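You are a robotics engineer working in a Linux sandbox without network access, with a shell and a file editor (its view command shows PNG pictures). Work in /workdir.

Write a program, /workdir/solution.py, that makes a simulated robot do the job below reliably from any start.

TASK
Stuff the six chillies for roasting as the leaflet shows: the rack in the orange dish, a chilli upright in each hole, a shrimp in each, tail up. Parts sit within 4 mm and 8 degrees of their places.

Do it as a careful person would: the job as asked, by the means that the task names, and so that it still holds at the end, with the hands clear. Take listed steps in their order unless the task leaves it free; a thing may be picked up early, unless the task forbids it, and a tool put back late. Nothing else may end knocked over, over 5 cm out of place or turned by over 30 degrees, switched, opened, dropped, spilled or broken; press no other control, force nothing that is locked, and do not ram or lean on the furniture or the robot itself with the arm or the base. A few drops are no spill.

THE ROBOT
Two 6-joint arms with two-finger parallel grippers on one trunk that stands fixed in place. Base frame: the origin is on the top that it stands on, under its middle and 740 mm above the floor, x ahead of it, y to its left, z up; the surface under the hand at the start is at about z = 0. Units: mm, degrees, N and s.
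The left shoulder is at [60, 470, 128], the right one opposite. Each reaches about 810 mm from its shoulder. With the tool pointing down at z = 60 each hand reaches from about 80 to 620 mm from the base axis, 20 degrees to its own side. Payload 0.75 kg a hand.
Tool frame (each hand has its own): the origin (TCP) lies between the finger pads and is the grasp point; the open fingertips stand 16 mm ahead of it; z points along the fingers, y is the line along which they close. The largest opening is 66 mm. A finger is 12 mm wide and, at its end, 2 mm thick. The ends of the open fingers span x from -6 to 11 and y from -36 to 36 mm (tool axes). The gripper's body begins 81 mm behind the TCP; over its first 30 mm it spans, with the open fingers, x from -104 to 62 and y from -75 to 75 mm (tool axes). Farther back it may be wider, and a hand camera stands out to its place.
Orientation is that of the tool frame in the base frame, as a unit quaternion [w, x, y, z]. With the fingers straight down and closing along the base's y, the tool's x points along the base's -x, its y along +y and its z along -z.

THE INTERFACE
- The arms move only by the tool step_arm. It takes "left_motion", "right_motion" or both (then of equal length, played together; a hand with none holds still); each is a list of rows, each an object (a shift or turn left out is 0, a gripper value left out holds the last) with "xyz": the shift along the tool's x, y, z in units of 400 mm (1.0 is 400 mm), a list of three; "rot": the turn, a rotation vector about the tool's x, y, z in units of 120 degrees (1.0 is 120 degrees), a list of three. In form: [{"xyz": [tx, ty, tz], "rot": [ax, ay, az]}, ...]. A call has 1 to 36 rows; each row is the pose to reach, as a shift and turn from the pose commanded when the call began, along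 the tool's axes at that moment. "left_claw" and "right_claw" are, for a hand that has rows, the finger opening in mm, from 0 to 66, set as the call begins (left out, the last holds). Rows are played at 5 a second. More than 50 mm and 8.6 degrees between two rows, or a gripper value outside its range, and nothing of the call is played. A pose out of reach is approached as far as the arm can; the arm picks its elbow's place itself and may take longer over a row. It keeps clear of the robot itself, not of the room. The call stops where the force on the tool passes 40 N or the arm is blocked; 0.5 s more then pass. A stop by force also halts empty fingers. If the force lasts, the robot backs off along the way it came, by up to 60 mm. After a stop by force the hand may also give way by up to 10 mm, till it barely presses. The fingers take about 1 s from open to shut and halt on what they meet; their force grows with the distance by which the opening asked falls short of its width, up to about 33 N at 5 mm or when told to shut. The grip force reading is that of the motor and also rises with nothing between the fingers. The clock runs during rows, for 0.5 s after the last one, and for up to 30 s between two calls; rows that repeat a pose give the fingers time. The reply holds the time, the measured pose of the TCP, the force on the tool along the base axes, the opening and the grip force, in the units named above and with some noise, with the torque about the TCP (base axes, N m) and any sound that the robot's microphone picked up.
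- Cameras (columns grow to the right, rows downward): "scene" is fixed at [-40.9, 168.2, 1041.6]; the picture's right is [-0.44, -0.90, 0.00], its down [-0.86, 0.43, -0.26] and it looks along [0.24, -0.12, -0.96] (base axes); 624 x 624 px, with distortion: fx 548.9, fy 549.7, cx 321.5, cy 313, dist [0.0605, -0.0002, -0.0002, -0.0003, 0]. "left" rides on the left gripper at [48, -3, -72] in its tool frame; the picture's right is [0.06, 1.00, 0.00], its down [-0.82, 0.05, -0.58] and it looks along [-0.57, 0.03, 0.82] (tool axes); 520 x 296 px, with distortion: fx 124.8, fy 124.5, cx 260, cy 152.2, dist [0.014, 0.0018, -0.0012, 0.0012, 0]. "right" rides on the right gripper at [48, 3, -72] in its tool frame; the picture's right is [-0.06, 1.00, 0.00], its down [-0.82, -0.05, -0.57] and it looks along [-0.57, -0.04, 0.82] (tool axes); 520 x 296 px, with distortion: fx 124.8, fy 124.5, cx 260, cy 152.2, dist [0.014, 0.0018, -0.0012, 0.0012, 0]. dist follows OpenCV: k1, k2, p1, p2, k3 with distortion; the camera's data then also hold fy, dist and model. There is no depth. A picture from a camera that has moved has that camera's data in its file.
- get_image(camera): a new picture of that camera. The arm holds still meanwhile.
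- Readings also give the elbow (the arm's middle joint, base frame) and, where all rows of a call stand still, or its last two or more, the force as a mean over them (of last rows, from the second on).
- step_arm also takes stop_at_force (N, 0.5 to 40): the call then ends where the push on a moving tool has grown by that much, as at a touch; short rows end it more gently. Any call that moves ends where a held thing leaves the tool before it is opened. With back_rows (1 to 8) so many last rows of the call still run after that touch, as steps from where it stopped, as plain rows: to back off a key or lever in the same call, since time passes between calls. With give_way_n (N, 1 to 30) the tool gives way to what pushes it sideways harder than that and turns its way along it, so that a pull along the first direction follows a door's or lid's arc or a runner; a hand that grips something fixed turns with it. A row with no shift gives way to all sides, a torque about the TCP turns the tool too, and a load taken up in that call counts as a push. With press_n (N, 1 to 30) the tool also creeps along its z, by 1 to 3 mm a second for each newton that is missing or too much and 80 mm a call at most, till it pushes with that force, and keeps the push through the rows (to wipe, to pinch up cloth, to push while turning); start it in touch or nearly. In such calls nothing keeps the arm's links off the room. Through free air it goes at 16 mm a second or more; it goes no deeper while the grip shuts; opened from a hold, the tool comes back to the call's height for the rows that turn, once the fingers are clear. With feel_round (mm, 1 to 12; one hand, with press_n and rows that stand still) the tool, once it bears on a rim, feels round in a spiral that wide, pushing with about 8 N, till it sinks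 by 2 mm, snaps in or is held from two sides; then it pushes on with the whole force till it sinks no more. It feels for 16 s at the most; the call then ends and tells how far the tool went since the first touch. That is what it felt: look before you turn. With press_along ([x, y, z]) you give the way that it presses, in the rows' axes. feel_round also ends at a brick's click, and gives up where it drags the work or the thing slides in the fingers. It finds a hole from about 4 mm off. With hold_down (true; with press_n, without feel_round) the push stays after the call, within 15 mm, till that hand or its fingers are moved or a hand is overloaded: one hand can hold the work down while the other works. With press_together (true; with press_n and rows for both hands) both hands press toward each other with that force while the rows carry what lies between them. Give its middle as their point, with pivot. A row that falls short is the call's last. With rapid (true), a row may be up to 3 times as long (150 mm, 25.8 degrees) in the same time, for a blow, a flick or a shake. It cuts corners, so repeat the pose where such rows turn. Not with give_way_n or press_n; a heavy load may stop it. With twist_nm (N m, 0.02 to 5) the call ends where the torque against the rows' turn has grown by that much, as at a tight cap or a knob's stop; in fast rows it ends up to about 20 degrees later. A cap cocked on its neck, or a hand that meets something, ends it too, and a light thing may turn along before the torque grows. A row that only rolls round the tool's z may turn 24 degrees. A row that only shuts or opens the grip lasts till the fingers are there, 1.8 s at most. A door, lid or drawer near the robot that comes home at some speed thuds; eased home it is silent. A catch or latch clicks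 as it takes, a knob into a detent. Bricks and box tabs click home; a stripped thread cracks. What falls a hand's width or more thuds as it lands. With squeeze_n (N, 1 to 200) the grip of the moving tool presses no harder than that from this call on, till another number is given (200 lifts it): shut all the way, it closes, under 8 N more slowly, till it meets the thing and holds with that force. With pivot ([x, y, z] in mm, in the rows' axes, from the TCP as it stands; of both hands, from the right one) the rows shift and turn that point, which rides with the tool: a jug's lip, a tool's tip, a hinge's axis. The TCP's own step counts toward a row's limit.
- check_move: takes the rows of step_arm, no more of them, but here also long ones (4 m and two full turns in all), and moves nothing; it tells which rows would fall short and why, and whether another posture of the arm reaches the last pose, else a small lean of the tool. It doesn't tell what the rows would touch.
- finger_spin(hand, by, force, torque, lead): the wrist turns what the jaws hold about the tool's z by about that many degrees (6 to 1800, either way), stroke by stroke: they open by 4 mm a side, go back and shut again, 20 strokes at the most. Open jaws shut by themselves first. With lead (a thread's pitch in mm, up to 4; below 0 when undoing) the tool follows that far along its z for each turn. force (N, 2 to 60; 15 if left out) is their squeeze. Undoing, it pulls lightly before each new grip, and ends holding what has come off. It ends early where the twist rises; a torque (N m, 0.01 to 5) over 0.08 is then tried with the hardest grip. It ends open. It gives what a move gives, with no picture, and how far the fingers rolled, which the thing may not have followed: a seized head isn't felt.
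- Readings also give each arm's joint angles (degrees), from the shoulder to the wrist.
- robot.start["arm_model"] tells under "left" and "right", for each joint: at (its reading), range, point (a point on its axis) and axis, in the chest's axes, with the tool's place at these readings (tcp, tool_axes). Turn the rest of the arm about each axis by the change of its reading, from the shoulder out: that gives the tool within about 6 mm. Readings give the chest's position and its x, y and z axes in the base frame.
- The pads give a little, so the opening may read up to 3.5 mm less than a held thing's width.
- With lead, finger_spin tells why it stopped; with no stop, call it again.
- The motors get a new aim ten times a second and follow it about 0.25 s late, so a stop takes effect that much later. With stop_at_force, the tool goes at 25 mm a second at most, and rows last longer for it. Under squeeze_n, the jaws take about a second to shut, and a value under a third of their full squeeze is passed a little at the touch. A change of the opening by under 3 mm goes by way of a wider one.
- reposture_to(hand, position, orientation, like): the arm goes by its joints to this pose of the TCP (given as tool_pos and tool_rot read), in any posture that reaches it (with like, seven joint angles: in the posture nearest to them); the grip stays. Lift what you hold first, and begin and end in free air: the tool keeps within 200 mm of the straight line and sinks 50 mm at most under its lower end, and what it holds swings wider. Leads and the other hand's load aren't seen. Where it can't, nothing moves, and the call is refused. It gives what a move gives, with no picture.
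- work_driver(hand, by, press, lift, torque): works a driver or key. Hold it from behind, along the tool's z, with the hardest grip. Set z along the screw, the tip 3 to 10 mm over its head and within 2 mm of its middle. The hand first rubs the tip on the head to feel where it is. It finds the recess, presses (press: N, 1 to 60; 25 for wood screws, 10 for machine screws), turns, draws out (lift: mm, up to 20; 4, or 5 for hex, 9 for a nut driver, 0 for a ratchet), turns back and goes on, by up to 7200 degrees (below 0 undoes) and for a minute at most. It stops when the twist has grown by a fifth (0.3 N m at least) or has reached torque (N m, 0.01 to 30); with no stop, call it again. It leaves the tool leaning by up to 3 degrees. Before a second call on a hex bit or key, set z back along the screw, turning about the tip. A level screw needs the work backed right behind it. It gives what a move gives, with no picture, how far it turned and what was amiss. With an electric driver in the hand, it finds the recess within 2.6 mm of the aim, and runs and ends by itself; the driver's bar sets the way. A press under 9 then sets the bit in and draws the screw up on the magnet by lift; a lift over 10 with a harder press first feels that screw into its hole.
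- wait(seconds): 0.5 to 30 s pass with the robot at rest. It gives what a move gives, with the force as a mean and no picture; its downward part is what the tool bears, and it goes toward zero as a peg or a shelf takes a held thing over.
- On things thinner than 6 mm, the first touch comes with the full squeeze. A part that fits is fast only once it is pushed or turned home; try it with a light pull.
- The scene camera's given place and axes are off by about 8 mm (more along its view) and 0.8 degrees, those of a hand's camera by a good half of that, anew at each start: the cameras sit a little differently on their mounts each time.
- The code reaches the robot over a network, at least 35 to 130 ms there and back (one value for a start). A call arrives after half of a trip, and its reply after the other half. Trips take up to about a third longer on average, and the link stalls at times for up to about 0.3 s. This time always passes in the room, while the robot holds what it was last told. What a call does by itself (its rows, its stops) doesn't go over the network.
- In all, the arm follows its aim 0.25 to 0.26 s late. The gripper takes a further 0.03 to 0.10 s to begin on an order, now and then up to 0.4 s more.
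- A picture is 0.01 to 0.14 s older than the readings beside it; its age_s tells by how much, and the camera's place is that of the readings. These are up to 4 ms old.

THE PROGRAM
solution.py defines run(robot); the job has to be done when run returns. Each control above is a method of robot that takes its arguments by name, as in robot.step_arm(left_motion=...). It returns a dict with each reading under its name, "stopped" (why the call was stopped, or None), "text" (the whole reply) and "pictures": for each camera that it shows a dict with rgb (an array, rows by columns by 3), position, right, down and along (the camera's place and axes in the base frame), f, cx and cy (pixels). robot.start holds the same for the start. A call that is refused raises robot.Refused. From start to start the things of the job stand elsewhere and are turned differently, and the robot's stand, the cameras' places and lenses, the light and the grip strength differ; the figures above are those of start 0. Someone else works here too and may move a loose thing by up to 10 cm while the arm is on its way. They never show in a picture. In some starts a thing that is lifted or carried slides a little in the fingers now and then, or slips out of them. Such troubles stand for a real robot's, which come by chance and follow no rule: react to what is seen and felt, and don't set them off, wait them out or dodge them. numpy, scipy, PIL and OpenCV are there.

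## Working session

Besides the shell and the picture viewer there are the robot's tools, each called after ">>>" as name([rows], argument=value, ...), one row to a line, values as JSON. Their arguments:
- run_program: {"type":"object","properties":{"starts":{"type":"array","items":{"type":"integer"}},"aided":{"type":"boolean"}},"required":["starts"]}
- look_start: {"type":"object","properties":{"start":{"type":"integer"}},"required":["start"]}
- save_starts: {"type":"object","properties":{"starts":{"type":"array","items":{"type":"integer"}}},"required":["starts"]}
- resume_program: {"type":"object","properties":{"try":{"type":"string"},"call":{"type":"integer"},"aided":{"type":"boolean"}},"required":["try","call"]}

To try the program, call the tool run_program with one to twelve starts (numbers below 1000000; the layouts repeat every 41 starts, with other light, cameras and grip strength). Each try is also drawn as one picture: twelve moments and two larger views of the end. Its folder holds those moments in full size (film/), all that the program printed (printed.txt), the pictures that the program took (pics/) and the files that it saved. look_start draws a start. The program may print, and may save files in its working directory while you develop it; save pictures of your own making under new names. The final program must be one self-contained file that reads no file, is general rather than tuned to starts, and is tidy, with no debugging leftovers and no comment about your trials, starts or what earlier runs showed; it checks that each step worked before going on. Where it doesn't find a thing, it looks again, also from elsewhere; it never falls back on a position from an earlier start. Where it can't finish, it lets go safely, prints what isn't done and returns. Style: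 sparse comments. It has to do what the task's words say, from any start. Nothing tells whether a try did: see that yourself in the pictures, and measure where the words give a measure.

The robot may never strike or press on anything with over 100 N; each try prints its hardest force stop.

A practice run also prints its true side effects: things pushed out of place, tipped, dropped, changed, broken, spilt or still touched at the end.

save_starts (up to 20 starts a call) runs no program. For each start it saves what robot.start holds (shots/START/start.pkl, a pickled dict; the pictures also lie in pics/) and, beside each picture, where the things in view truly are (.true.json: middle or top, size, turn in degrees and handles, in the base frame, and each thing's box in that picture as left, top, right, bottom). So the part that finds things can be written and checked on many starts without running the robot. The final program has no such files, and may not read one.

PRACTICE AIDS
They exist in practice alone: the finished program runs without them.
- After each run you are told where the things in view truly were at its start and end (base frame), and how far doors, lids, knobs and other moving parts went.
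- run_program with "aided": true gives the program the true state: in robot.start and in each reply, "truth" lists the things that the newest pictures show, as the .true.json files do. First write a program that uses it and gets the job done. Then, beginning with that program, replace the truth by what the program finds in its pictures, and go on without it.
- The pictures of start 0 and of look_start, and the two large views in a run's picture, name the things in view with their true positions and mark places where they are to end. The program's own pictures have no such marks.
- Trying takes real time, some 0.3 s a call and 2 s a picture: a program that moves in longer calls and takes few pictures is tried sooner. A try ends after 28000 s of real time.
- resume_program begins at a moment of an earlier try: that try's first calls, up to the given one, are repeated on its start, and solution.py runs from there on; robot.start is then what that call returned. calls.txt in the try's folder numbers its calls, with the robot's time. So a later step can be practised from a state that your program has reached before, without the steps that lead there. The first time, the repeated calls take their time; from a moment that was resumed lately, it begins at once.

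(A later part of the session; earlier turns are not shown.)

```bash
cd /workdir; cat src/food.py src/plan.py src/room.py; ls dev
```

```text
# ------------------------------------------------------------------- parts

FLOOR = 4.0


@dataclass(eq=False)
class Hold:
    """A way to grip: where on the part, and how far in from the fingertips."""
    frame: np.ndarray
    depth: float
    opening: float
    width: tuple
    release: float
    squeeze: float
    drops: tuple
    leans: tuple
    aside: float = 0.0
    cost: float = 0.0


class Rack:
    name, colour, tone, mass = "rack", None, "glow", 0.35
    top = Hold(pose(None, [0, 0, DECK]), 12, 48, (22, 36), 42, 200, (0,), range(-30, 31, 5))
    balls = np.array([[x, y, z, 4] for x in np.linspace(-90, 90, 7) for y in (-55, 0, 55) for z in (4, 38)], float)

    @staticmethod
    def outline(eye):
        return EDGES["rack"], np.zeros(len(EDGES["rack"]), bool)


class Tab:
    """An end of the rack, by which it can be slid with the chillies in it."""
    name, mass, balls = "rack", 0.0, np.array([[0.0, 0, 60, 1]])
    top = Hold(pose(None, [0, 0, 58]), 5, 54, (34, 46), 52, 15, (0,), range(-30, 31, 10))


class Handle:
    """The nearer of the dish's two handles: all that shows well of it once the rack is in."""
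    colour, tone = "orange", "redness"

    @staticmethod
    def outline(eye):
        return HANDLE * [np.sign(eye[0]), np.sign(eye[0]), 1], np.ones(len(HANDLE), bool)


class Food:
    mass = 0.02

    def __init__(self):
        self.balls, self.outline, self.board = self.shape.balls, self.shape.outline, self.name + " board"

    def seat(self, hole):
        """Its place in the rack's frame, with its x pointing outward."""
        x, y, _ = HOLES[hole]
        return flat_pose(x, y, 90 * np.sign(y), self.level)

    def lying(self, x, y, yaw, rest, ground):
        turn, height = self.rests[rest]
        R = rot([0, 0, yaw]) @ rot(turn)
        return pose(R, [x, y, ground + height] - R @ self.middle)

    def centre(self, T):
        return apply(T, self.middle)

    def guesses(self, view, ground, cell=2.0):
        """Where such things seem to lie, as (score, x, y, yaw, rest), best first."""
        found, (x, y) = [], stencil_grid(56, cell)
        low, high = view.C[:2, 3] - 300, view.C[:2, 3] + 300
        for rest in range(len(self.rests)):
            T = self.lying(0, 0, 0, rest, 0)
            centres = apply(T, self.shape.centres)
            out = np.hypot(x[..., None] - centres[:, 0], y[..., None] - centres[:, 1]) - self.shape.radii
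            stencils = self.stencils(out.min(axis=2) < 0, np.abs(out.min(axis=2) - 6) < 4, out.argmin(axis=2))
            edges = self.outline(apply(inv(T), 400 * UP))[0] @ T[:3, :3].T + [T[:3, 3], [0, 0, 0]]
            hits = view.scan(stencils, edges, ground + self.rests[rest][1], cell, range(0, 360, 10), low, high, 30)
            found += [(*hit, rest) for hit in hits if hit[0] > 0.3]
        return sorted(found, reverse=True)[:12]


class Chilli(Food):
    """Its frame has the tip for its origin and z toward the mouth."""
    name, shape, colour, tone, bar, standing_bar = "chilli", Pod(), "yellow", "glow", 0.62, 0.55
    middle, rests, level, turns = (0, 0, 44), [([0, 81, 0], 14.3)], 0.0, (0, 180)
    sides = (Hold(pose(None, [0, 0, 60]), 7, 52, (27, 38), 43, 15, (3,), range(20, 46, 5)),
             Hold(pose(None, [0, 0, 68]), 3, 18, (1, 10), 14, 15, (3,), (45, 50, 55), aside=13, cost=40))
    top = Hold(pose(None, [0, 0, 62]), 5, 46, (27, 38), 43, 12, (1.5,), range(-30, 31, 10))

    @staticmethod
    def stencils(inside, outside, ring):
        return {"yellow": balanced(inside, outside)}


class Shrimp(Food):
    """Its frame has the head's end for its origin, z along the straight part and x toward the tail."""
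    name, shape, colour, tone, bar, standing_bar = "shrimp", Curl(), None, "flush", 0.7, 0.63
    middle, rests, level, turns = (18, 0, 32), [([-92, 0, 0], 8.3), ([92, 0, 0], 8.3)], 33.9, (0,)
    sides = (Hold(pose(rot([0, 6, 0]), [0, 0, 37]), 3, 36, (10, 21), 28, 12, (9, 12, 15, 18, 21), range(25, 46, 5)),)
    top = Hold(pose(None, [5, 0, 50]), 6, 32, (9, 21), 30, 15, (2,), range(-30, 31, 10))

    @staticmethod
    def stencils(inside, outside, ring):
        body, tail = inside & (ring <= 25), inside & (ring > 25)
        return {"flesh": balanced(body, outside, 0.65), "red": balanced(tail, body, 0.35)}


RACK, TAB, CHILLI, SHRIMP = Rack(), Tab(), Chilli(), Shrimp()


class Part:
    """Its pose is kept against what carries it: a board, the rack, a hand or the top itself."""

    def __init__(self, kind, carrier, T):
        self.kind, self.hole, self.hold = kind, None, None
        self.put(T, carrier)

    def put(self, T, carrier=None):
        self.carrier = carrier or self.carrier
        self.local = inv(self.carrier()) @ T

    @property
    def T(self):
        return self.carrier() @ self.local

    @property
    def centre(self):
        return self.kind.centre(self.T)


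# ---------------------------------------------------------------- planning

def pad(depth):
    """The middle of the finger pads, this far from their tips, in the tool's frame."""
    return np.array([4.4 - 0.085 * depth, 0, 16 - depth])


def tool_at(axes, point, depth):
    return pose(axes, point - axes @ pad(depth))


def side_grips(hold, T, leans):
    """Poses of the tool, in a lying part's frame, with the fingers leaning toward its lower end."""
    H = T @ hold.frame
    across = hold.aside * unit(np.cross(UP, H[:3, 2]))
    return {(way, side, lean): inv(T) @ tool_at(tool_axes(bearing(-way * H[:3, 2]), way * lean), H[:3, 3] + side * across, hold.depth)
            for way in (1, -1) for side in ((1, -1) if hold.aside else (0,)) for lean in leans}


def top_grips(hold):
    """Leans and poses of the tool, in a standing part's frame."""
    return [(lean, tool_at(tool_axes(head, lean), hold.frame[:3, 3], hold.depth)) for head in (0, 180) for lean in hold.leans]


def backed(T, mm):
    return shifted(T, -mm * T[:3, 2])


def clearance(arm, room, q, balls):
    return room.gaps(arm_balls(arm, q, balls)).min()


def strain(q):
    """Zero in easy postures, growing toward a straight wrist, a straight elbow and the joints' ends."""
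    near = [35 - q[4], q[4] - 108, 45 - q[2], abs(q[3]) - 120, abs(q[5]) - 150]
    return float((np.maximum(near, 0) ** 2).sum() / 60)


def ease(arm, room, poses, opening, jump=50):
    """How well the arm takes the worst of these poses: zero at best, minus infinity where it can't."""
    worst, balls, last = 0.0, hand_balls(opening), None
    for T in poses:
        q = arm.solve(T)
        if q is None or (last is not None and np.abs(q - last).max() > jump):
            return -np.inf
        gaps = room.gaps(arm_balls(arm, q, balls))
        fingers, body = gaps[:FINGERS].min(), gaps[FINGERS:].min()
        if fingers < 1 or body < 4:
            return -np.inf
        worst, last = min(worst, 2 * min(fingers - 5, 0) + min(body - 15, 0) - strain(q)), q
    return worst


STRIDE = np.array([9, 9, 8, 4, 4, 2.0])  # roughly the hand's travel in mm for a degree of each joint


def grown_route(seeds, is_clear, rounds=300):
    """Grow two random trees toward each other; each node is kept as the way to it from its root."""
    rng, trees = np.random.default_rng(0), [list(ways) for ways in seeds]
    ends = [tree[0][0] for tree in trees]
    low = np.maximum(np.min(ends, axis=0) - 40, [-170, -95, 25, -170, 20, -170])
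    high = np.minimum(np.max(ends, axis=0) + 40, [170, 60, 165, 170, 120, 170])

    def extend(tree, target, steps):
        way = min(tree, key=lambda way: np.abs(way[-1] - target) @ STRIDE)
        for _ in range(steps):
            share = min(1, 120 / (np.abs(target - way[-1]) @ STRIDE + 1e-9))
            q = way[-1] + share * (target - way[-1])
            if not is_clear(way[-1], q):
                break
            way = way + [q]
            tree.append(way)
            if share == 1:
                return way, True
        return way, False

    for k in range(rounds):
        one, _ = extend(trees[k % 2], rng.uniform(low, high), 3)
        other, met = extend(trees[1 - k % 2], one[-1], 30)
        if met:
            route = other + one[-2::-1] if k % 2 else one + other[-2::-1]
            kept = [0]
            while kept[-1] < len(route) - 1:
                later = range(len(route) - 1, kept[-1], -1)
                kept.append(next((i for i in later if is_clear(route[kept[-1]], route[i])), kept[-1] + 1))
            return [route[i] for i in kept]
    return None


def find_route(arm, room, goal, balls):
    """Joint angles to pass on the way to `goal`; None if no way is clear."""
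    start = arm.q
    ends = [(arm.chain.forward(q)[:3, 3], clearance(arm, room, q, balls) - 2) for q in (start, goal)]

    def lifted(q, by):
        higher = arm.solve(shifted(arm.tool(q), by * UP), 2.0)
        return q if higher is None else higher

    def leg_is_clear(need, a, b):
        """Near its ends a route makes do with the room that they have, and it dips no lower than they lie."""
        n = int(np.ceil(np.abs(b - a) @ STRIDE / 25))
        for i in range(n):
            q = a + (b - a) * (i + 0.5) / n
            here = arm.chain.forward(q)[:3, 3]
            wanted = min(need, *(free + 0.2 * np.linalg.norm(here - end) for end, free in ends))
            if here[2] < min(100, *(end[2] - 5 for end, _ in ends)) or clearance(arm, room, q, balls) < wanted:
                return False
        return True

    routes = [[start, goal]]
    for by in (30, 70, 120):
        a, b = lifted(start, by), lifted(goal, by)
        routes += [[start, lifted((start + goal) / 2, by), goal], [start, a, b, goal], [start, a, lifted((a + b) / 2, by), b, goal]]
    for need in (20, 10):
        is_clear = partial(leg_is_clear, need)
        route = next((route for route in routes if all(map(is_clear, route, route[1:]))), None)
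        if route is None:
            seeds = [[[q]] + [[q, lifted(q, by)] for by in (30, 70) if is_clear(q, lifted(q, by))] for q in (start, goal)]
            route = grown_route(seeds, is_clear)
        if route is not None:
            return route[1:]
    return None


def gaze(arm, room, balls, target, distance, head, toward=0.0, slant=0.0, tip=0.0):
    """Joint angles that put `target` high in the picture, or `tip` degrees lower, as near to the wish as the arm allows."""
    away = unit((target - arm.chain.shoulder) * [1, 1, 0])
    wish = np.tan(np.radians(slant)) * heading(toward) - UP
    options = [(2 * abs(out) + 2 * abs(1 - scale) + abs(turn) / 60, out, scale, turn)
               for out in (0, 0.2, -0.2, 0.4, -0.4, 0.7, 1.0) for scale in (1, 0.85, 1.15, 0.7, 1.4) for turn in (0, 30, -30, 60, -60, 180)]
    for _, out, scale, turn in sorted(options):
        z = unit(wish + out * away)
        y = unit(np.cross(z, heading(head + turn)))
        R = np.c_[np.cross(y, z), y, z] @ rot([0, tip, 0])
        q = arm.solve(pose(R, target - scale * distance * z - R @ [56, 0, -72]), 8.0)
        if q is not None and strain(q) < 3 and clearance(arm, room, q, balls) > 25:
            return q
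    return None


# --------------------------------------------------------------- clearance

def finger_points(opening):
    back = np.array([0, 6, 12, 19, 26, 34, 42, 52, 62, 74, 86, 97.0])
    lo, hi = -0.7 - 0.37 * back, 9.5 + 0.2 * back
    inner, outer = 0.1 * back, 1.5 + 0.41 * back
    ring = [np.c_[lo + (hi - lo) * u, opening / 2 + y, 16 - back] for u in (0, 0.5, 1) for y in (inner, outer)]
    one = np.vstack(ring)
    return np.vstack([one, one * [1, -1, 1]])


HAND_BALLS = np.array(
    [[x, y, -97, 17] for x in (-20, 12) for y in (-50, -25, 0, 25, 50)]
    + [[x, y, z, 15] for x, z in ((-92, -108), (-72, -100), (-80, -122), (-48, -112)) for y in (-10, 10)]
    + [[48, 0, -72, 17], [40, 0, -92, 15], [0, 0, -130, 38], [0, 0, -165, 35], [0, 0, -200, 42]], float)


FINGERS = len(finger_points(0))


def hand_balls(opening):
    return np.vstack([np.c_[finger_points(opening), np.zeros(FINGERS)], HAND_BALLS])


def arm_balls(arm, q, balls):
    elbow, wrist, T = arm.chain.frames(q + arm.error[ZEROS])
    F = arm.foot(arm.error)
    T = F @ T
    fore = wrist + (elbow - wrist) * np.linspace(0.15, 1, 6)[:, None]
    return np.vstack([np.c_[apply(T, balls[:, :3]), balls[:, 3]], np.c_[fore, np.full(6, 42.0)]])


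def shaded(eye, pts, balls, both_ways=False):
    """Which points have one of these balls between them and the eye."""
    rays, spots = unit(pts - eye), balls[:, :3] - eye
    along = rays @ spots.T
    hit = (spots * spots).sum(1) - along ** 2 < np.maximum(balls[:, 3], 0) ** 2
    return (hit & (both_ways | (along < np.linalg.norm(pts - eye, axis=1)[:, None]))).any(axis=1)


def placed(T, balls, margin=0.0):
    return np.c_[apply(T, balls[:, :3]), balls[:, 3] + margin]


class Room:
    """Boxes, balls and round posts that stand in the way of a hand or of a line of sight."""

    def __init__(self):
        self.boxes, self.posts, self.balls = [], [], np.zeros((0, 4))

    def box(self, T, low, high):
        low, high = np.asarray(low, float), np.asarray(high, float)
        self.boxes.append((inv(T), (low + high) / 2, (high - low) / 2))

    def add(self, balls):
        self.balls = np.vstack([self.balls, balls])

    def gaps(self, balls):
        pts = balls[:, :3]
        d = pts[:, 2].copy()
        beyond = [np.abs(apply(Ti, pts) - middle) - half for Ti, middle, half in self.boxes]
        beyond += [np.c_[np.hypot(pts[:, 0] - x, pts[:, 1] - y) - radius, pts[:, 2] - top] for x, y, radius, top in self.posts]
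        for e in beyond:
            d = np.minimum(d, np.linalg.norm(np.maximum(e, 0), axis=1) + np.minimum(e.max(axis=1), 0))
        if len(self.balls):
            d = np.minimum(d, (cdist(pts, self.balls[:, :3]) - self.balls[:, 3]).min(axis=1))
        return d - balls[:, 3]

    def hides(self, eye, pts):
        hidden = shaded(eye, pts, self.balls + [0, 0, 0, 2])
        for Ti, middle, half in self.boxes:
            start = apply(Ti, eye) - middle
            ray = apply(Ti, pts) - middle - start + 1e-9
            a, b = (-half - start) / ray, (half - start) / ray
            enter, leave = np.minimum(a, b).max(axis=1), np.maximum(a, b).min(axis=1)
            hidden |= (enter < leave) & (enter > 0) & (enter < 1)
        return hidden
005_start0.pkl
005_start3.pkl
005_start38.pkl
005_start9.pkl
aid.py
audit4.py
audit5.py
ba.py
ba2.py
ba2_state.pkl
blame.py
brief.py
build.sh
cal.pkl
creep.py
e1.py
e10.py
e11.py
e12.py
e2.py
e3.py
e4.py
e5.py
e6.py
e7.py
e8.py
e9.py
ep.py
errG.pkl
errfit.py
errmodel.py
events.py
exp_prod.py
exp_prod2.py
explore_base.py
feas.py
finger.pkl
fingerfit.py
fric.py
held.py
held2.py
hist.py
hooks.py
insp.py
insp2.py
layouts.py
leaf.pkl
lib.py
lib2.py
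mock.py
mont.py
pics.py
rackmove.py
rackwalk.py
rel.py
replay.py
snap.py
stand_data.py
steps.py
sub.py
t.py
t1.py
t2.py
t3.py
t4.py
t5.py
t6.py
t7.py
u1.py
u2.py
u3.py
u4.py
u5.py
u6.py
u7.py
u8.py
v0.py
v1.py
v2.py
v3.py
v4.py
w.sh
w1.py
w2.py
x
y1.py
y2.py
y3.py
y4.py
y5.py
y6.py
y7.py
y8.py
y9.py
z1.py
z2.py
z3.py
z4.py
z4b.py
z5.py
z5b.py
z6.py
z6b.py
z7.py
z8.py
z9.py
za.py
zb.py
zc.py
zd.py
```

```bash
cd /workdir; cat src/bench.py; grep -n "def tool_axes" -A8 src/kin.py; grep -n "^DECK\|^HOLES\|DECK," src/*.py | head -5
```

```text
# ------------------------------------------------------------------- bench

# Views for the left arm, mirrored for the right: target, distance, the tool's heading, and the way and angle of the slant.
TOUR = [((260, 290), 370, 180, 0, 0), ((230, 30), 320, 180, -90, 12), ((400, 20), 290, 180, 0, 20), ((280, 130), 330, -90, -90, 15),
        ((280, 300), 290, 90, 0, 20), ((290, 40), 250, 135, -60, 30), ((270, 290), 270, -135, -90, 25), ((300, 0), 230, -120, -30, 25)]
FLATS = ("shrimp board", "dish", "rack", "chilli board")
OPEN, LEAFLET_BAR = 66, 0.55


class Setback(Exception):
    """A step went wrong; it may be tried again."""


class Bench:
    """What is known of the things on the top, and the ways to move among them and look at them."""

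    def __init__(self, robot):
        self.robot = robot
        self.arms = [Arm(robot, "right"), Arm(robot, "left")]
        self.world = World(self.arms)
        self.parts, self.parked, self.doubted = [], set(), set()
        self.leaflet, self.leaflet_score = flat_pose(460, 0, -90), LEAFLET_BAR
        self.charted, self.seated, self.fallen, self.views = False, False, False, {}

    def carrier(self, name):
        return partial(self.world.spot, name) if name else pose

    def lying(self, food):
        return [part for part in self.parts if part.kind is food and part.hole is None and all(part is not arm.held for arm in self.arms)]

    def standing(self, food, hole):
        return next((part for part in self.parts if part.kind is food and part.hole == hole), None)

    def count(self, food):
        return sum(part.kind is food for part in self.parts)

    def nearer_arm(self, point):
        return min(self.arms, key=lambda arm: np.linalg.norm(arm.chain.shoulder - point))

    def room(self, mover, skip=()):
        room = Room()
        room.posts += [(0, 0, radius, top) for radius, top in ((62, 50), (48, 130), (32, 1100))]
        room.box(self.leaflet @ pose(rot([-20, 0, 0])), [-350, -8, -50], [350, 200, 290])
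        for arm in self.arms:
            room.posts += [(*arm.chain.shoulder[:2], radius, top) for radius, top in ((116, 84), (76, 190))]
            if arm is not mover and arm not in skip:
                room.add(arm_balls(arm, arm.q, np.vstack([HAND_BALLS, [[0, 0, -35, 55]]])))
        frames = [(name, self.world.spot(name)) for name in self.world.known if name not in skip]
        if self.seated and "dish" not in skip:
            frames.append(("dish", shifted(self.world.spot("rack"), -FLOOR * UP)))
        for part in self.parts:
            if part.kind is RACK and part not in skip:
                frames.append(("rack", part.T))
            elif part not in skip:
                room.add(placed(part.T, part.kind.balls))
        for name, T in frames:
            for low, high in BOXES[name]:
                room.box(T, low, high)
        return room

    def free_space(self, arm, skip=()):
        """The room to keep clear of; while things are unaccounted for, it takes in all that may stand on the top."""
        room = self.room(arm, (arm.held, *skip))
        if not self.charted:
            room.box(pose(), [100, -600, 0], [520, 600, 110 if any(part.hole is not None for part in self.parts) else 80])
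        return room

    @staticmethod
    def balls(arm):
        hand = hand_balls(arm.opening)
        return hand if arm.held is None else np.vstack([hand, placed(arm.held.local, arm.held.kind.balls)])

    # Moving

    def check(self, arm, went):
        part = arm.held
        if part is not None and not (part.hold.width[0] < arm.opening < part.hold.width[1] and arm.squeeze > 3):
            self.lose(arm)
            raise Setback(f"the {part.kind.name} left the fingers")
        if not went:
            raise Setback(f"the {arm.side} arm was stopped: {arm.reply['stopped']}")

    def lose(self, arm):
        part, arm.held, arm.load = arm.held, None, 0.0
        self.parts.remove(part)
        self.fallen = part.kind is RACK
        arm.grip(part.hold.release)

    def travel(self, arm, q):
        route = None if q is None else find_route(arm, self.free_space(arm), q, self.balls(arm))
        if route is None:
            raise Setback(f"the {arm.side} arm has no clear way")
        self.parked.discard(arm)
        self.check(arm, arm.follow(route, rest=2))

    def reach(self, arm, T, step=12.0, within=None, point=(0, 0, 0), **options):
        path = arm.line(T, step)
        if path is None:
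            raise Setback(f"the {arm.side} arm doesn't reach")
        self.check(arm, arm.follow(path, **options))
        if within:
            self.check(arm, arm.settle(T, within, point))
        return apply(arm.T, point) - apply(T, point)

    def park(self, arm):
        if arm not in self.parked:
            self.travel(arm, arm.solve(pose(tool_axes(180, 0), [300, arm.chain.shoulder[1], 220])))
            self.parked.add(arm)

    def other(self, arm):
        return self.arms[arm is self.arms[0]]

    def make_way(self, arm):
        if self.other(arm).held is None:
            self.park(self.other(arm))

    def open_wide(self, arm):
        if arm.held is None and arm.opening < OPEN - 3:
            arm.grip(OPEN, rows=2)

    # Looking

    def look(self, arm):
        view = View(arm, self.robot.get_image(camera=arm.side)["pictures"][arm.side])
        if not self.charted and arm.opening > OPEN - 3:
            self.world.seat_camera(view)
        view.shown, missed = self.world.absorb(view, lambda name: self.room(arm, [name]))
        self.doubted = (self.doubted | missed) - view.shown
        self.views[arm] = view
        return view

    def prospect(self, arm, q, name):
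        """How much of a flat thing's outline, lengthwise and across, a picture from q would show."""
        now, arm.q = arm.q, q
        room = self.room(arm, [name])
        edges = self.world.in_sight(self.views[arm], name, arm.camera(q, arm.error)[0], self.world.x, lambda name: room)
        arm.q = now
        lengthwise = np.sum(np.abs(edges[:, 1, 0]) > 0.7)
        return np.sqrt(lengthwise * (len(edges) - lengthwise))

    def peer(self, arm, name, options, tries=2):
        """Look for a partly hidden thing from the best of these postures, till it shows where it was thought."""
        room, balls = self.free_space(arm), self.balls(arm)
        options = [q for q in options if q is not None and strain(q) < 3 and clearance(arm, room, q, balls) > 25]
        options.sort(key=lambda q: np.abs(q - arm.q).sum() / 25 - min(self.prospect(arm, q, name), 35))
        for q in options[:tries]:
            self.travel(arm, q)
            view = self.look(arm)
            if name in view.shown:
                return view
        return None

    def glance(self, arm, target, *wish):
        self.make_way(arm)
        self.open_wide(arm)
        q = gaze(arm, self.free_space(arm), self.balls(arm), np.asarray(target, float), *wish)
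        if q is None:
            return None
        self.travel(arm, q)
        return self.look(arm)

    def tour(self, arm, shift=0.0):
        side = np.sign(arm.chain.shoulder[1])
        for (x, y), distance, head, toward, slant in TOUR:
            view = self.glance(arm, (x - shift / 2, side * (y + shift), 0), distance, side * head, side * toward, slant)
            if view is not None:
                yield view

    def admit(self, view, name):
        """Look for a flat thing in a picture. Of its two like ways round, it gets the one nearer to what it had."""
        world, before = self.world, self.world.x[SPOTS[name]][2]

        def guesses(lift):
            return [(x, y, before + wrap(yaw - before, 180)) for score, x, y, yaw in flat_guesses(view, name, lift)[:3] if score > 0.36]

        places = guesses(world.stance[name][2, 3])
        if name == "rack" and self.fallen:
            # It may have come down on the dish's rim or on a board's edge.
            starts = [flat_pose(*place, lift) for lift in (0, 13, 26) for place in guesses(lift)]
            fits = [self.measure(RACK, T, raised(T, DECK), [8, 5, 3, 5, 5, 6], [view], [name]) for T in starts]
            fits = [found for found in fits if found.quality > 0.7 and found.count > 90]
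            if not fits:
                return False
            place, world.stance[name] = split(max(fits, key=lambda found: found.quality).T)
            places = [place]
            if max(gap(world.stance[name], pose())) < 2.5:
                world.stance[name] = pose()
        found = world.admit(view, name, places, lambda name: self.room(view.arm, [name]))
        if found:
            self.doubted.discard(name)
        return found

    def survey(self):
        """Find the flat things, and from them how each arm differs from its readings."""
        world = self.world
        for arm in self.arms:
            before = world.x.copy(), world.P.copy(), set(world.known)
            for shift in (0, 50, -50):
                agreed = 0
                for view in self.tour(arm, shift):
                    agreed += min(len(view.shown), 2)
                    for name in FLATS:
                        if name not in world.known and (world.known or name == FLATS[0] or shift):
                            self.admit(view, name)
                    if "rack" in world.known:
                        for score, *place in leaflet_guesses(view, world.x[SPOTS["rack"]][0] + 50):
                            if score > self.leaflet_score:
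                                self.leaflet, self.leaflet_score = flat_pose(*place), score
                if agreed >= 7 and not self.doubted:
                    break
                world.keep(before[0].copy(), before[1].copy())
                world.known, self.doubted = set(before[2]), set()
            else:
                raise Setback(f"the {arm.side} hand's pictures don't agree with each other")
        self.doubted.clear()
        self.locate(*(name for name in FLATS if name not in world.known))
        if self.leaflet_score == LEAFLET_BAR:
            self.leaflet[0, 3] = 15 + max(apply(world.spot(name), EDGES[name][:, 0])[:, 0].max() for name in FLATS)
        self.charted = True

    def locate(self, *names):
        """Find these flat things anew: first near where they were, then anywhere."""
        world, charted = self.world, self.charted
        missing = [name for name in FLATS if name in names]
        world.known -= set(missing)
        self.charted = False
        lookers = [self.other(arm) if arm.held.kind is RACK else arm for arm in self.arms if arm.held is not None]
        try:
            while missing:
                last = world.spot(missing[0])[:3, 3]
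                arms = lookers or sorted(self.arms, key=lambda arm: arm is not self.nearer_arm(last))
                near = (self.glance(arms[0], last, 300, head) for head in (180, 130, -130) if last.any())
                for view in chain(filter(None, near), *(self.tour(arm, shift) for shift in (0, 60) for arm in arms)):
                    missing = [name for name in missing if not self.admit(view, name)]
                    if not missing:
                        return
                raise Setback("not found: " + ", ".join(missing))
        finally:
            self.charted = charted

    def confirm(self, arm, *names):
        """Make sure that these flat things stand where they were thought."""
        unsure = [name for name in names if name in self.doubted or name not in self.world.known]
        if unsure and all(name in self.world.known for name in unsure):
            view = self.glance(arm, self.world.spot(unsure[0])[:3, 3], 240, 180)
            unsure = [name for name in unsure if view is None or name not in view.shown]
        if unsure:
            self.locate(*unsure)

    def ground(self, x, y):
        """What a thing at this spot lies on, and how high that is."""
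        for name, height in (("rack", DECK), ("dish", FLOOR), ("chilli board", BOARD), ("shrimp board", BOARD)):
            T = self.world.spot(name)
            if name in self.world.known and np.all(np.abs(apply(inv(T), [x, y, 0])[:2]) < BOXES[name][0][1][:2]):
                return name, T[2, 3] + height
        return None, 0.0

    def measure(self, kind, guess, pivot, spread, views, skip):
        hides = self.room(views[0].arm, skip).hides
        return fit(kind, guess, pivot, spread, [(view, hides) for view in views])

    def measure_lying(self, food, T, view, skip, wide=1.0):
        return self.measure(food, T, pose(None, food.centre(T)), [1, 1, 5 * wide, 3.5 * wide, 3.5 * wide, 0.7], [view], skip)

    def in_full_view(self, view, food, T, skip, within):
        eye, pts = view.C[:3, 3], apply(T, food.shape.centres)
        distance = np.linalg.norm(eye - food.centre(T))
        seen = view.clear(view.pixels(pts), 6) & ~self.room(view.arm, skip).hides(eye, pts)
        return seen.mean() > 0.8 and distance < within and eye[2] - food.centre(T)[2] > 0.6 * distance

    def review(self, view, food, wanted=None):
        """Bring the list of lying parts up to date with a picture."""
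        for part in self.lying(food):
            if part is wanted or self.in_full_view(view, food, part.T, [part], 240):
                found = self.measure_lying(food, part.T, view, [part])
                if found.quality > food.bar - 0.14 * (part is wanted and gap(found.T, part.T)[0] < 7) and found.count > 20:
                    part.put(found.T)
                elif part is wanted or found.quality < food.bar - 0.15:
                    self.parts.remove(part)
        for level in (0.7 * BOARD, FLOOR + DECK):
            for _, x, y, yaw, rest in food.guesses(view, level) if self.count(food) < 6 else []:
                name, ground = self.ground(x, y)
                T = food.lying(x, y, yaw, rest, ground)
                if abs(ground - level) < 10 and self.count(food) < 6 and self.is_new(food, T) and self.in_full_view(view, food, T, [], 330):
                    tries = [self.measure_lying(food, food.lying(x, y, yaw + turn, rest, ground), view, [], 1.6) for turn in food.turns]
                    found = max(tries, key=lambda found: found.quality)
                    if found.quality > food.bar and self.is_new(food, found.T):
                        self.parts.append(Part(food, self.carrier(name), found.T))

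    def is_new(self, food, T):
        room = Room()
        for part in self.parts:
            room.add(placed(part.T, part.kind.balls))
        return np.median(room.gaps(placed(T, food.balls * [1, 1, 1, 0]))) > 2

    def search(self, food):
        """Look till all six are accounted for: on their board, round the dish, and then everywhere."""
        board, dish = self.world.spot(food.board), self.world.spot("rack" if self.seated else "dish")
        spots = [board[:3, 3] + [x, y, 0] for x, y in ((-70, 0), (-100, 70), (-100, -70), (10, 70), (10, -70), (50, 0))]
        spots += [(board[:3, 3] + dish[:3, 3]) / 2] + [apply(dish, [x, y, 0]) for x, y in ((0, 0), (0, 110), (0, -110), (140, 0), (-140, 0))]
        spots += sorted((np.array([x, y, 0.0]) for x in (150, 290, 430) for y in range(-560, 561, 160)),
                        key=lambda spot: np.linalg.norm(spot - board[:3, 3]))
        for k, spot in enumerate(spots):
            if self.count(food) == 6:
                return
            view = self.glance(self.nearer_arm(spot + 0.3 * board[:3, 3]), spot, 210, 180 + 25 * ((k + 1) % 3 - 1))
            if view is not None:
                self.review(view, food)
76:def tool_axes(head, lean):
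77-    """Fingers down, the tool's x along `head`, the fingers swung toward it by `lean`."""
78-    return rot([0, 0, head]) @ rot([0, -lean, 0]) @ np.diag([1.0, -1.0, -1.0])
79-
80-
81-def blend(A, B, s):
82-    turn = rotvec(A[:3, :3].T @ B[:3, :3])
83-    return pose(A[:3, :3] @ rot(turn * s), A[:3, 3] + (B[:3, 3] - A[:3, 3]) * s)
84-
src/world.py:5:DECK, BOARD = 42.1, 8.0
src/world.py:6:HOLES = np.array([[x, y, DECK] for y in (29.0, -29.0) for x in (-57.0, 0.0, 57.0)])
src/world.py:10:         "rack": np.vstack([rectangle(93, 58.1, DECK, 4, skip=27)] + [circle(hole, 15.35) for hole in HOLES]),
```

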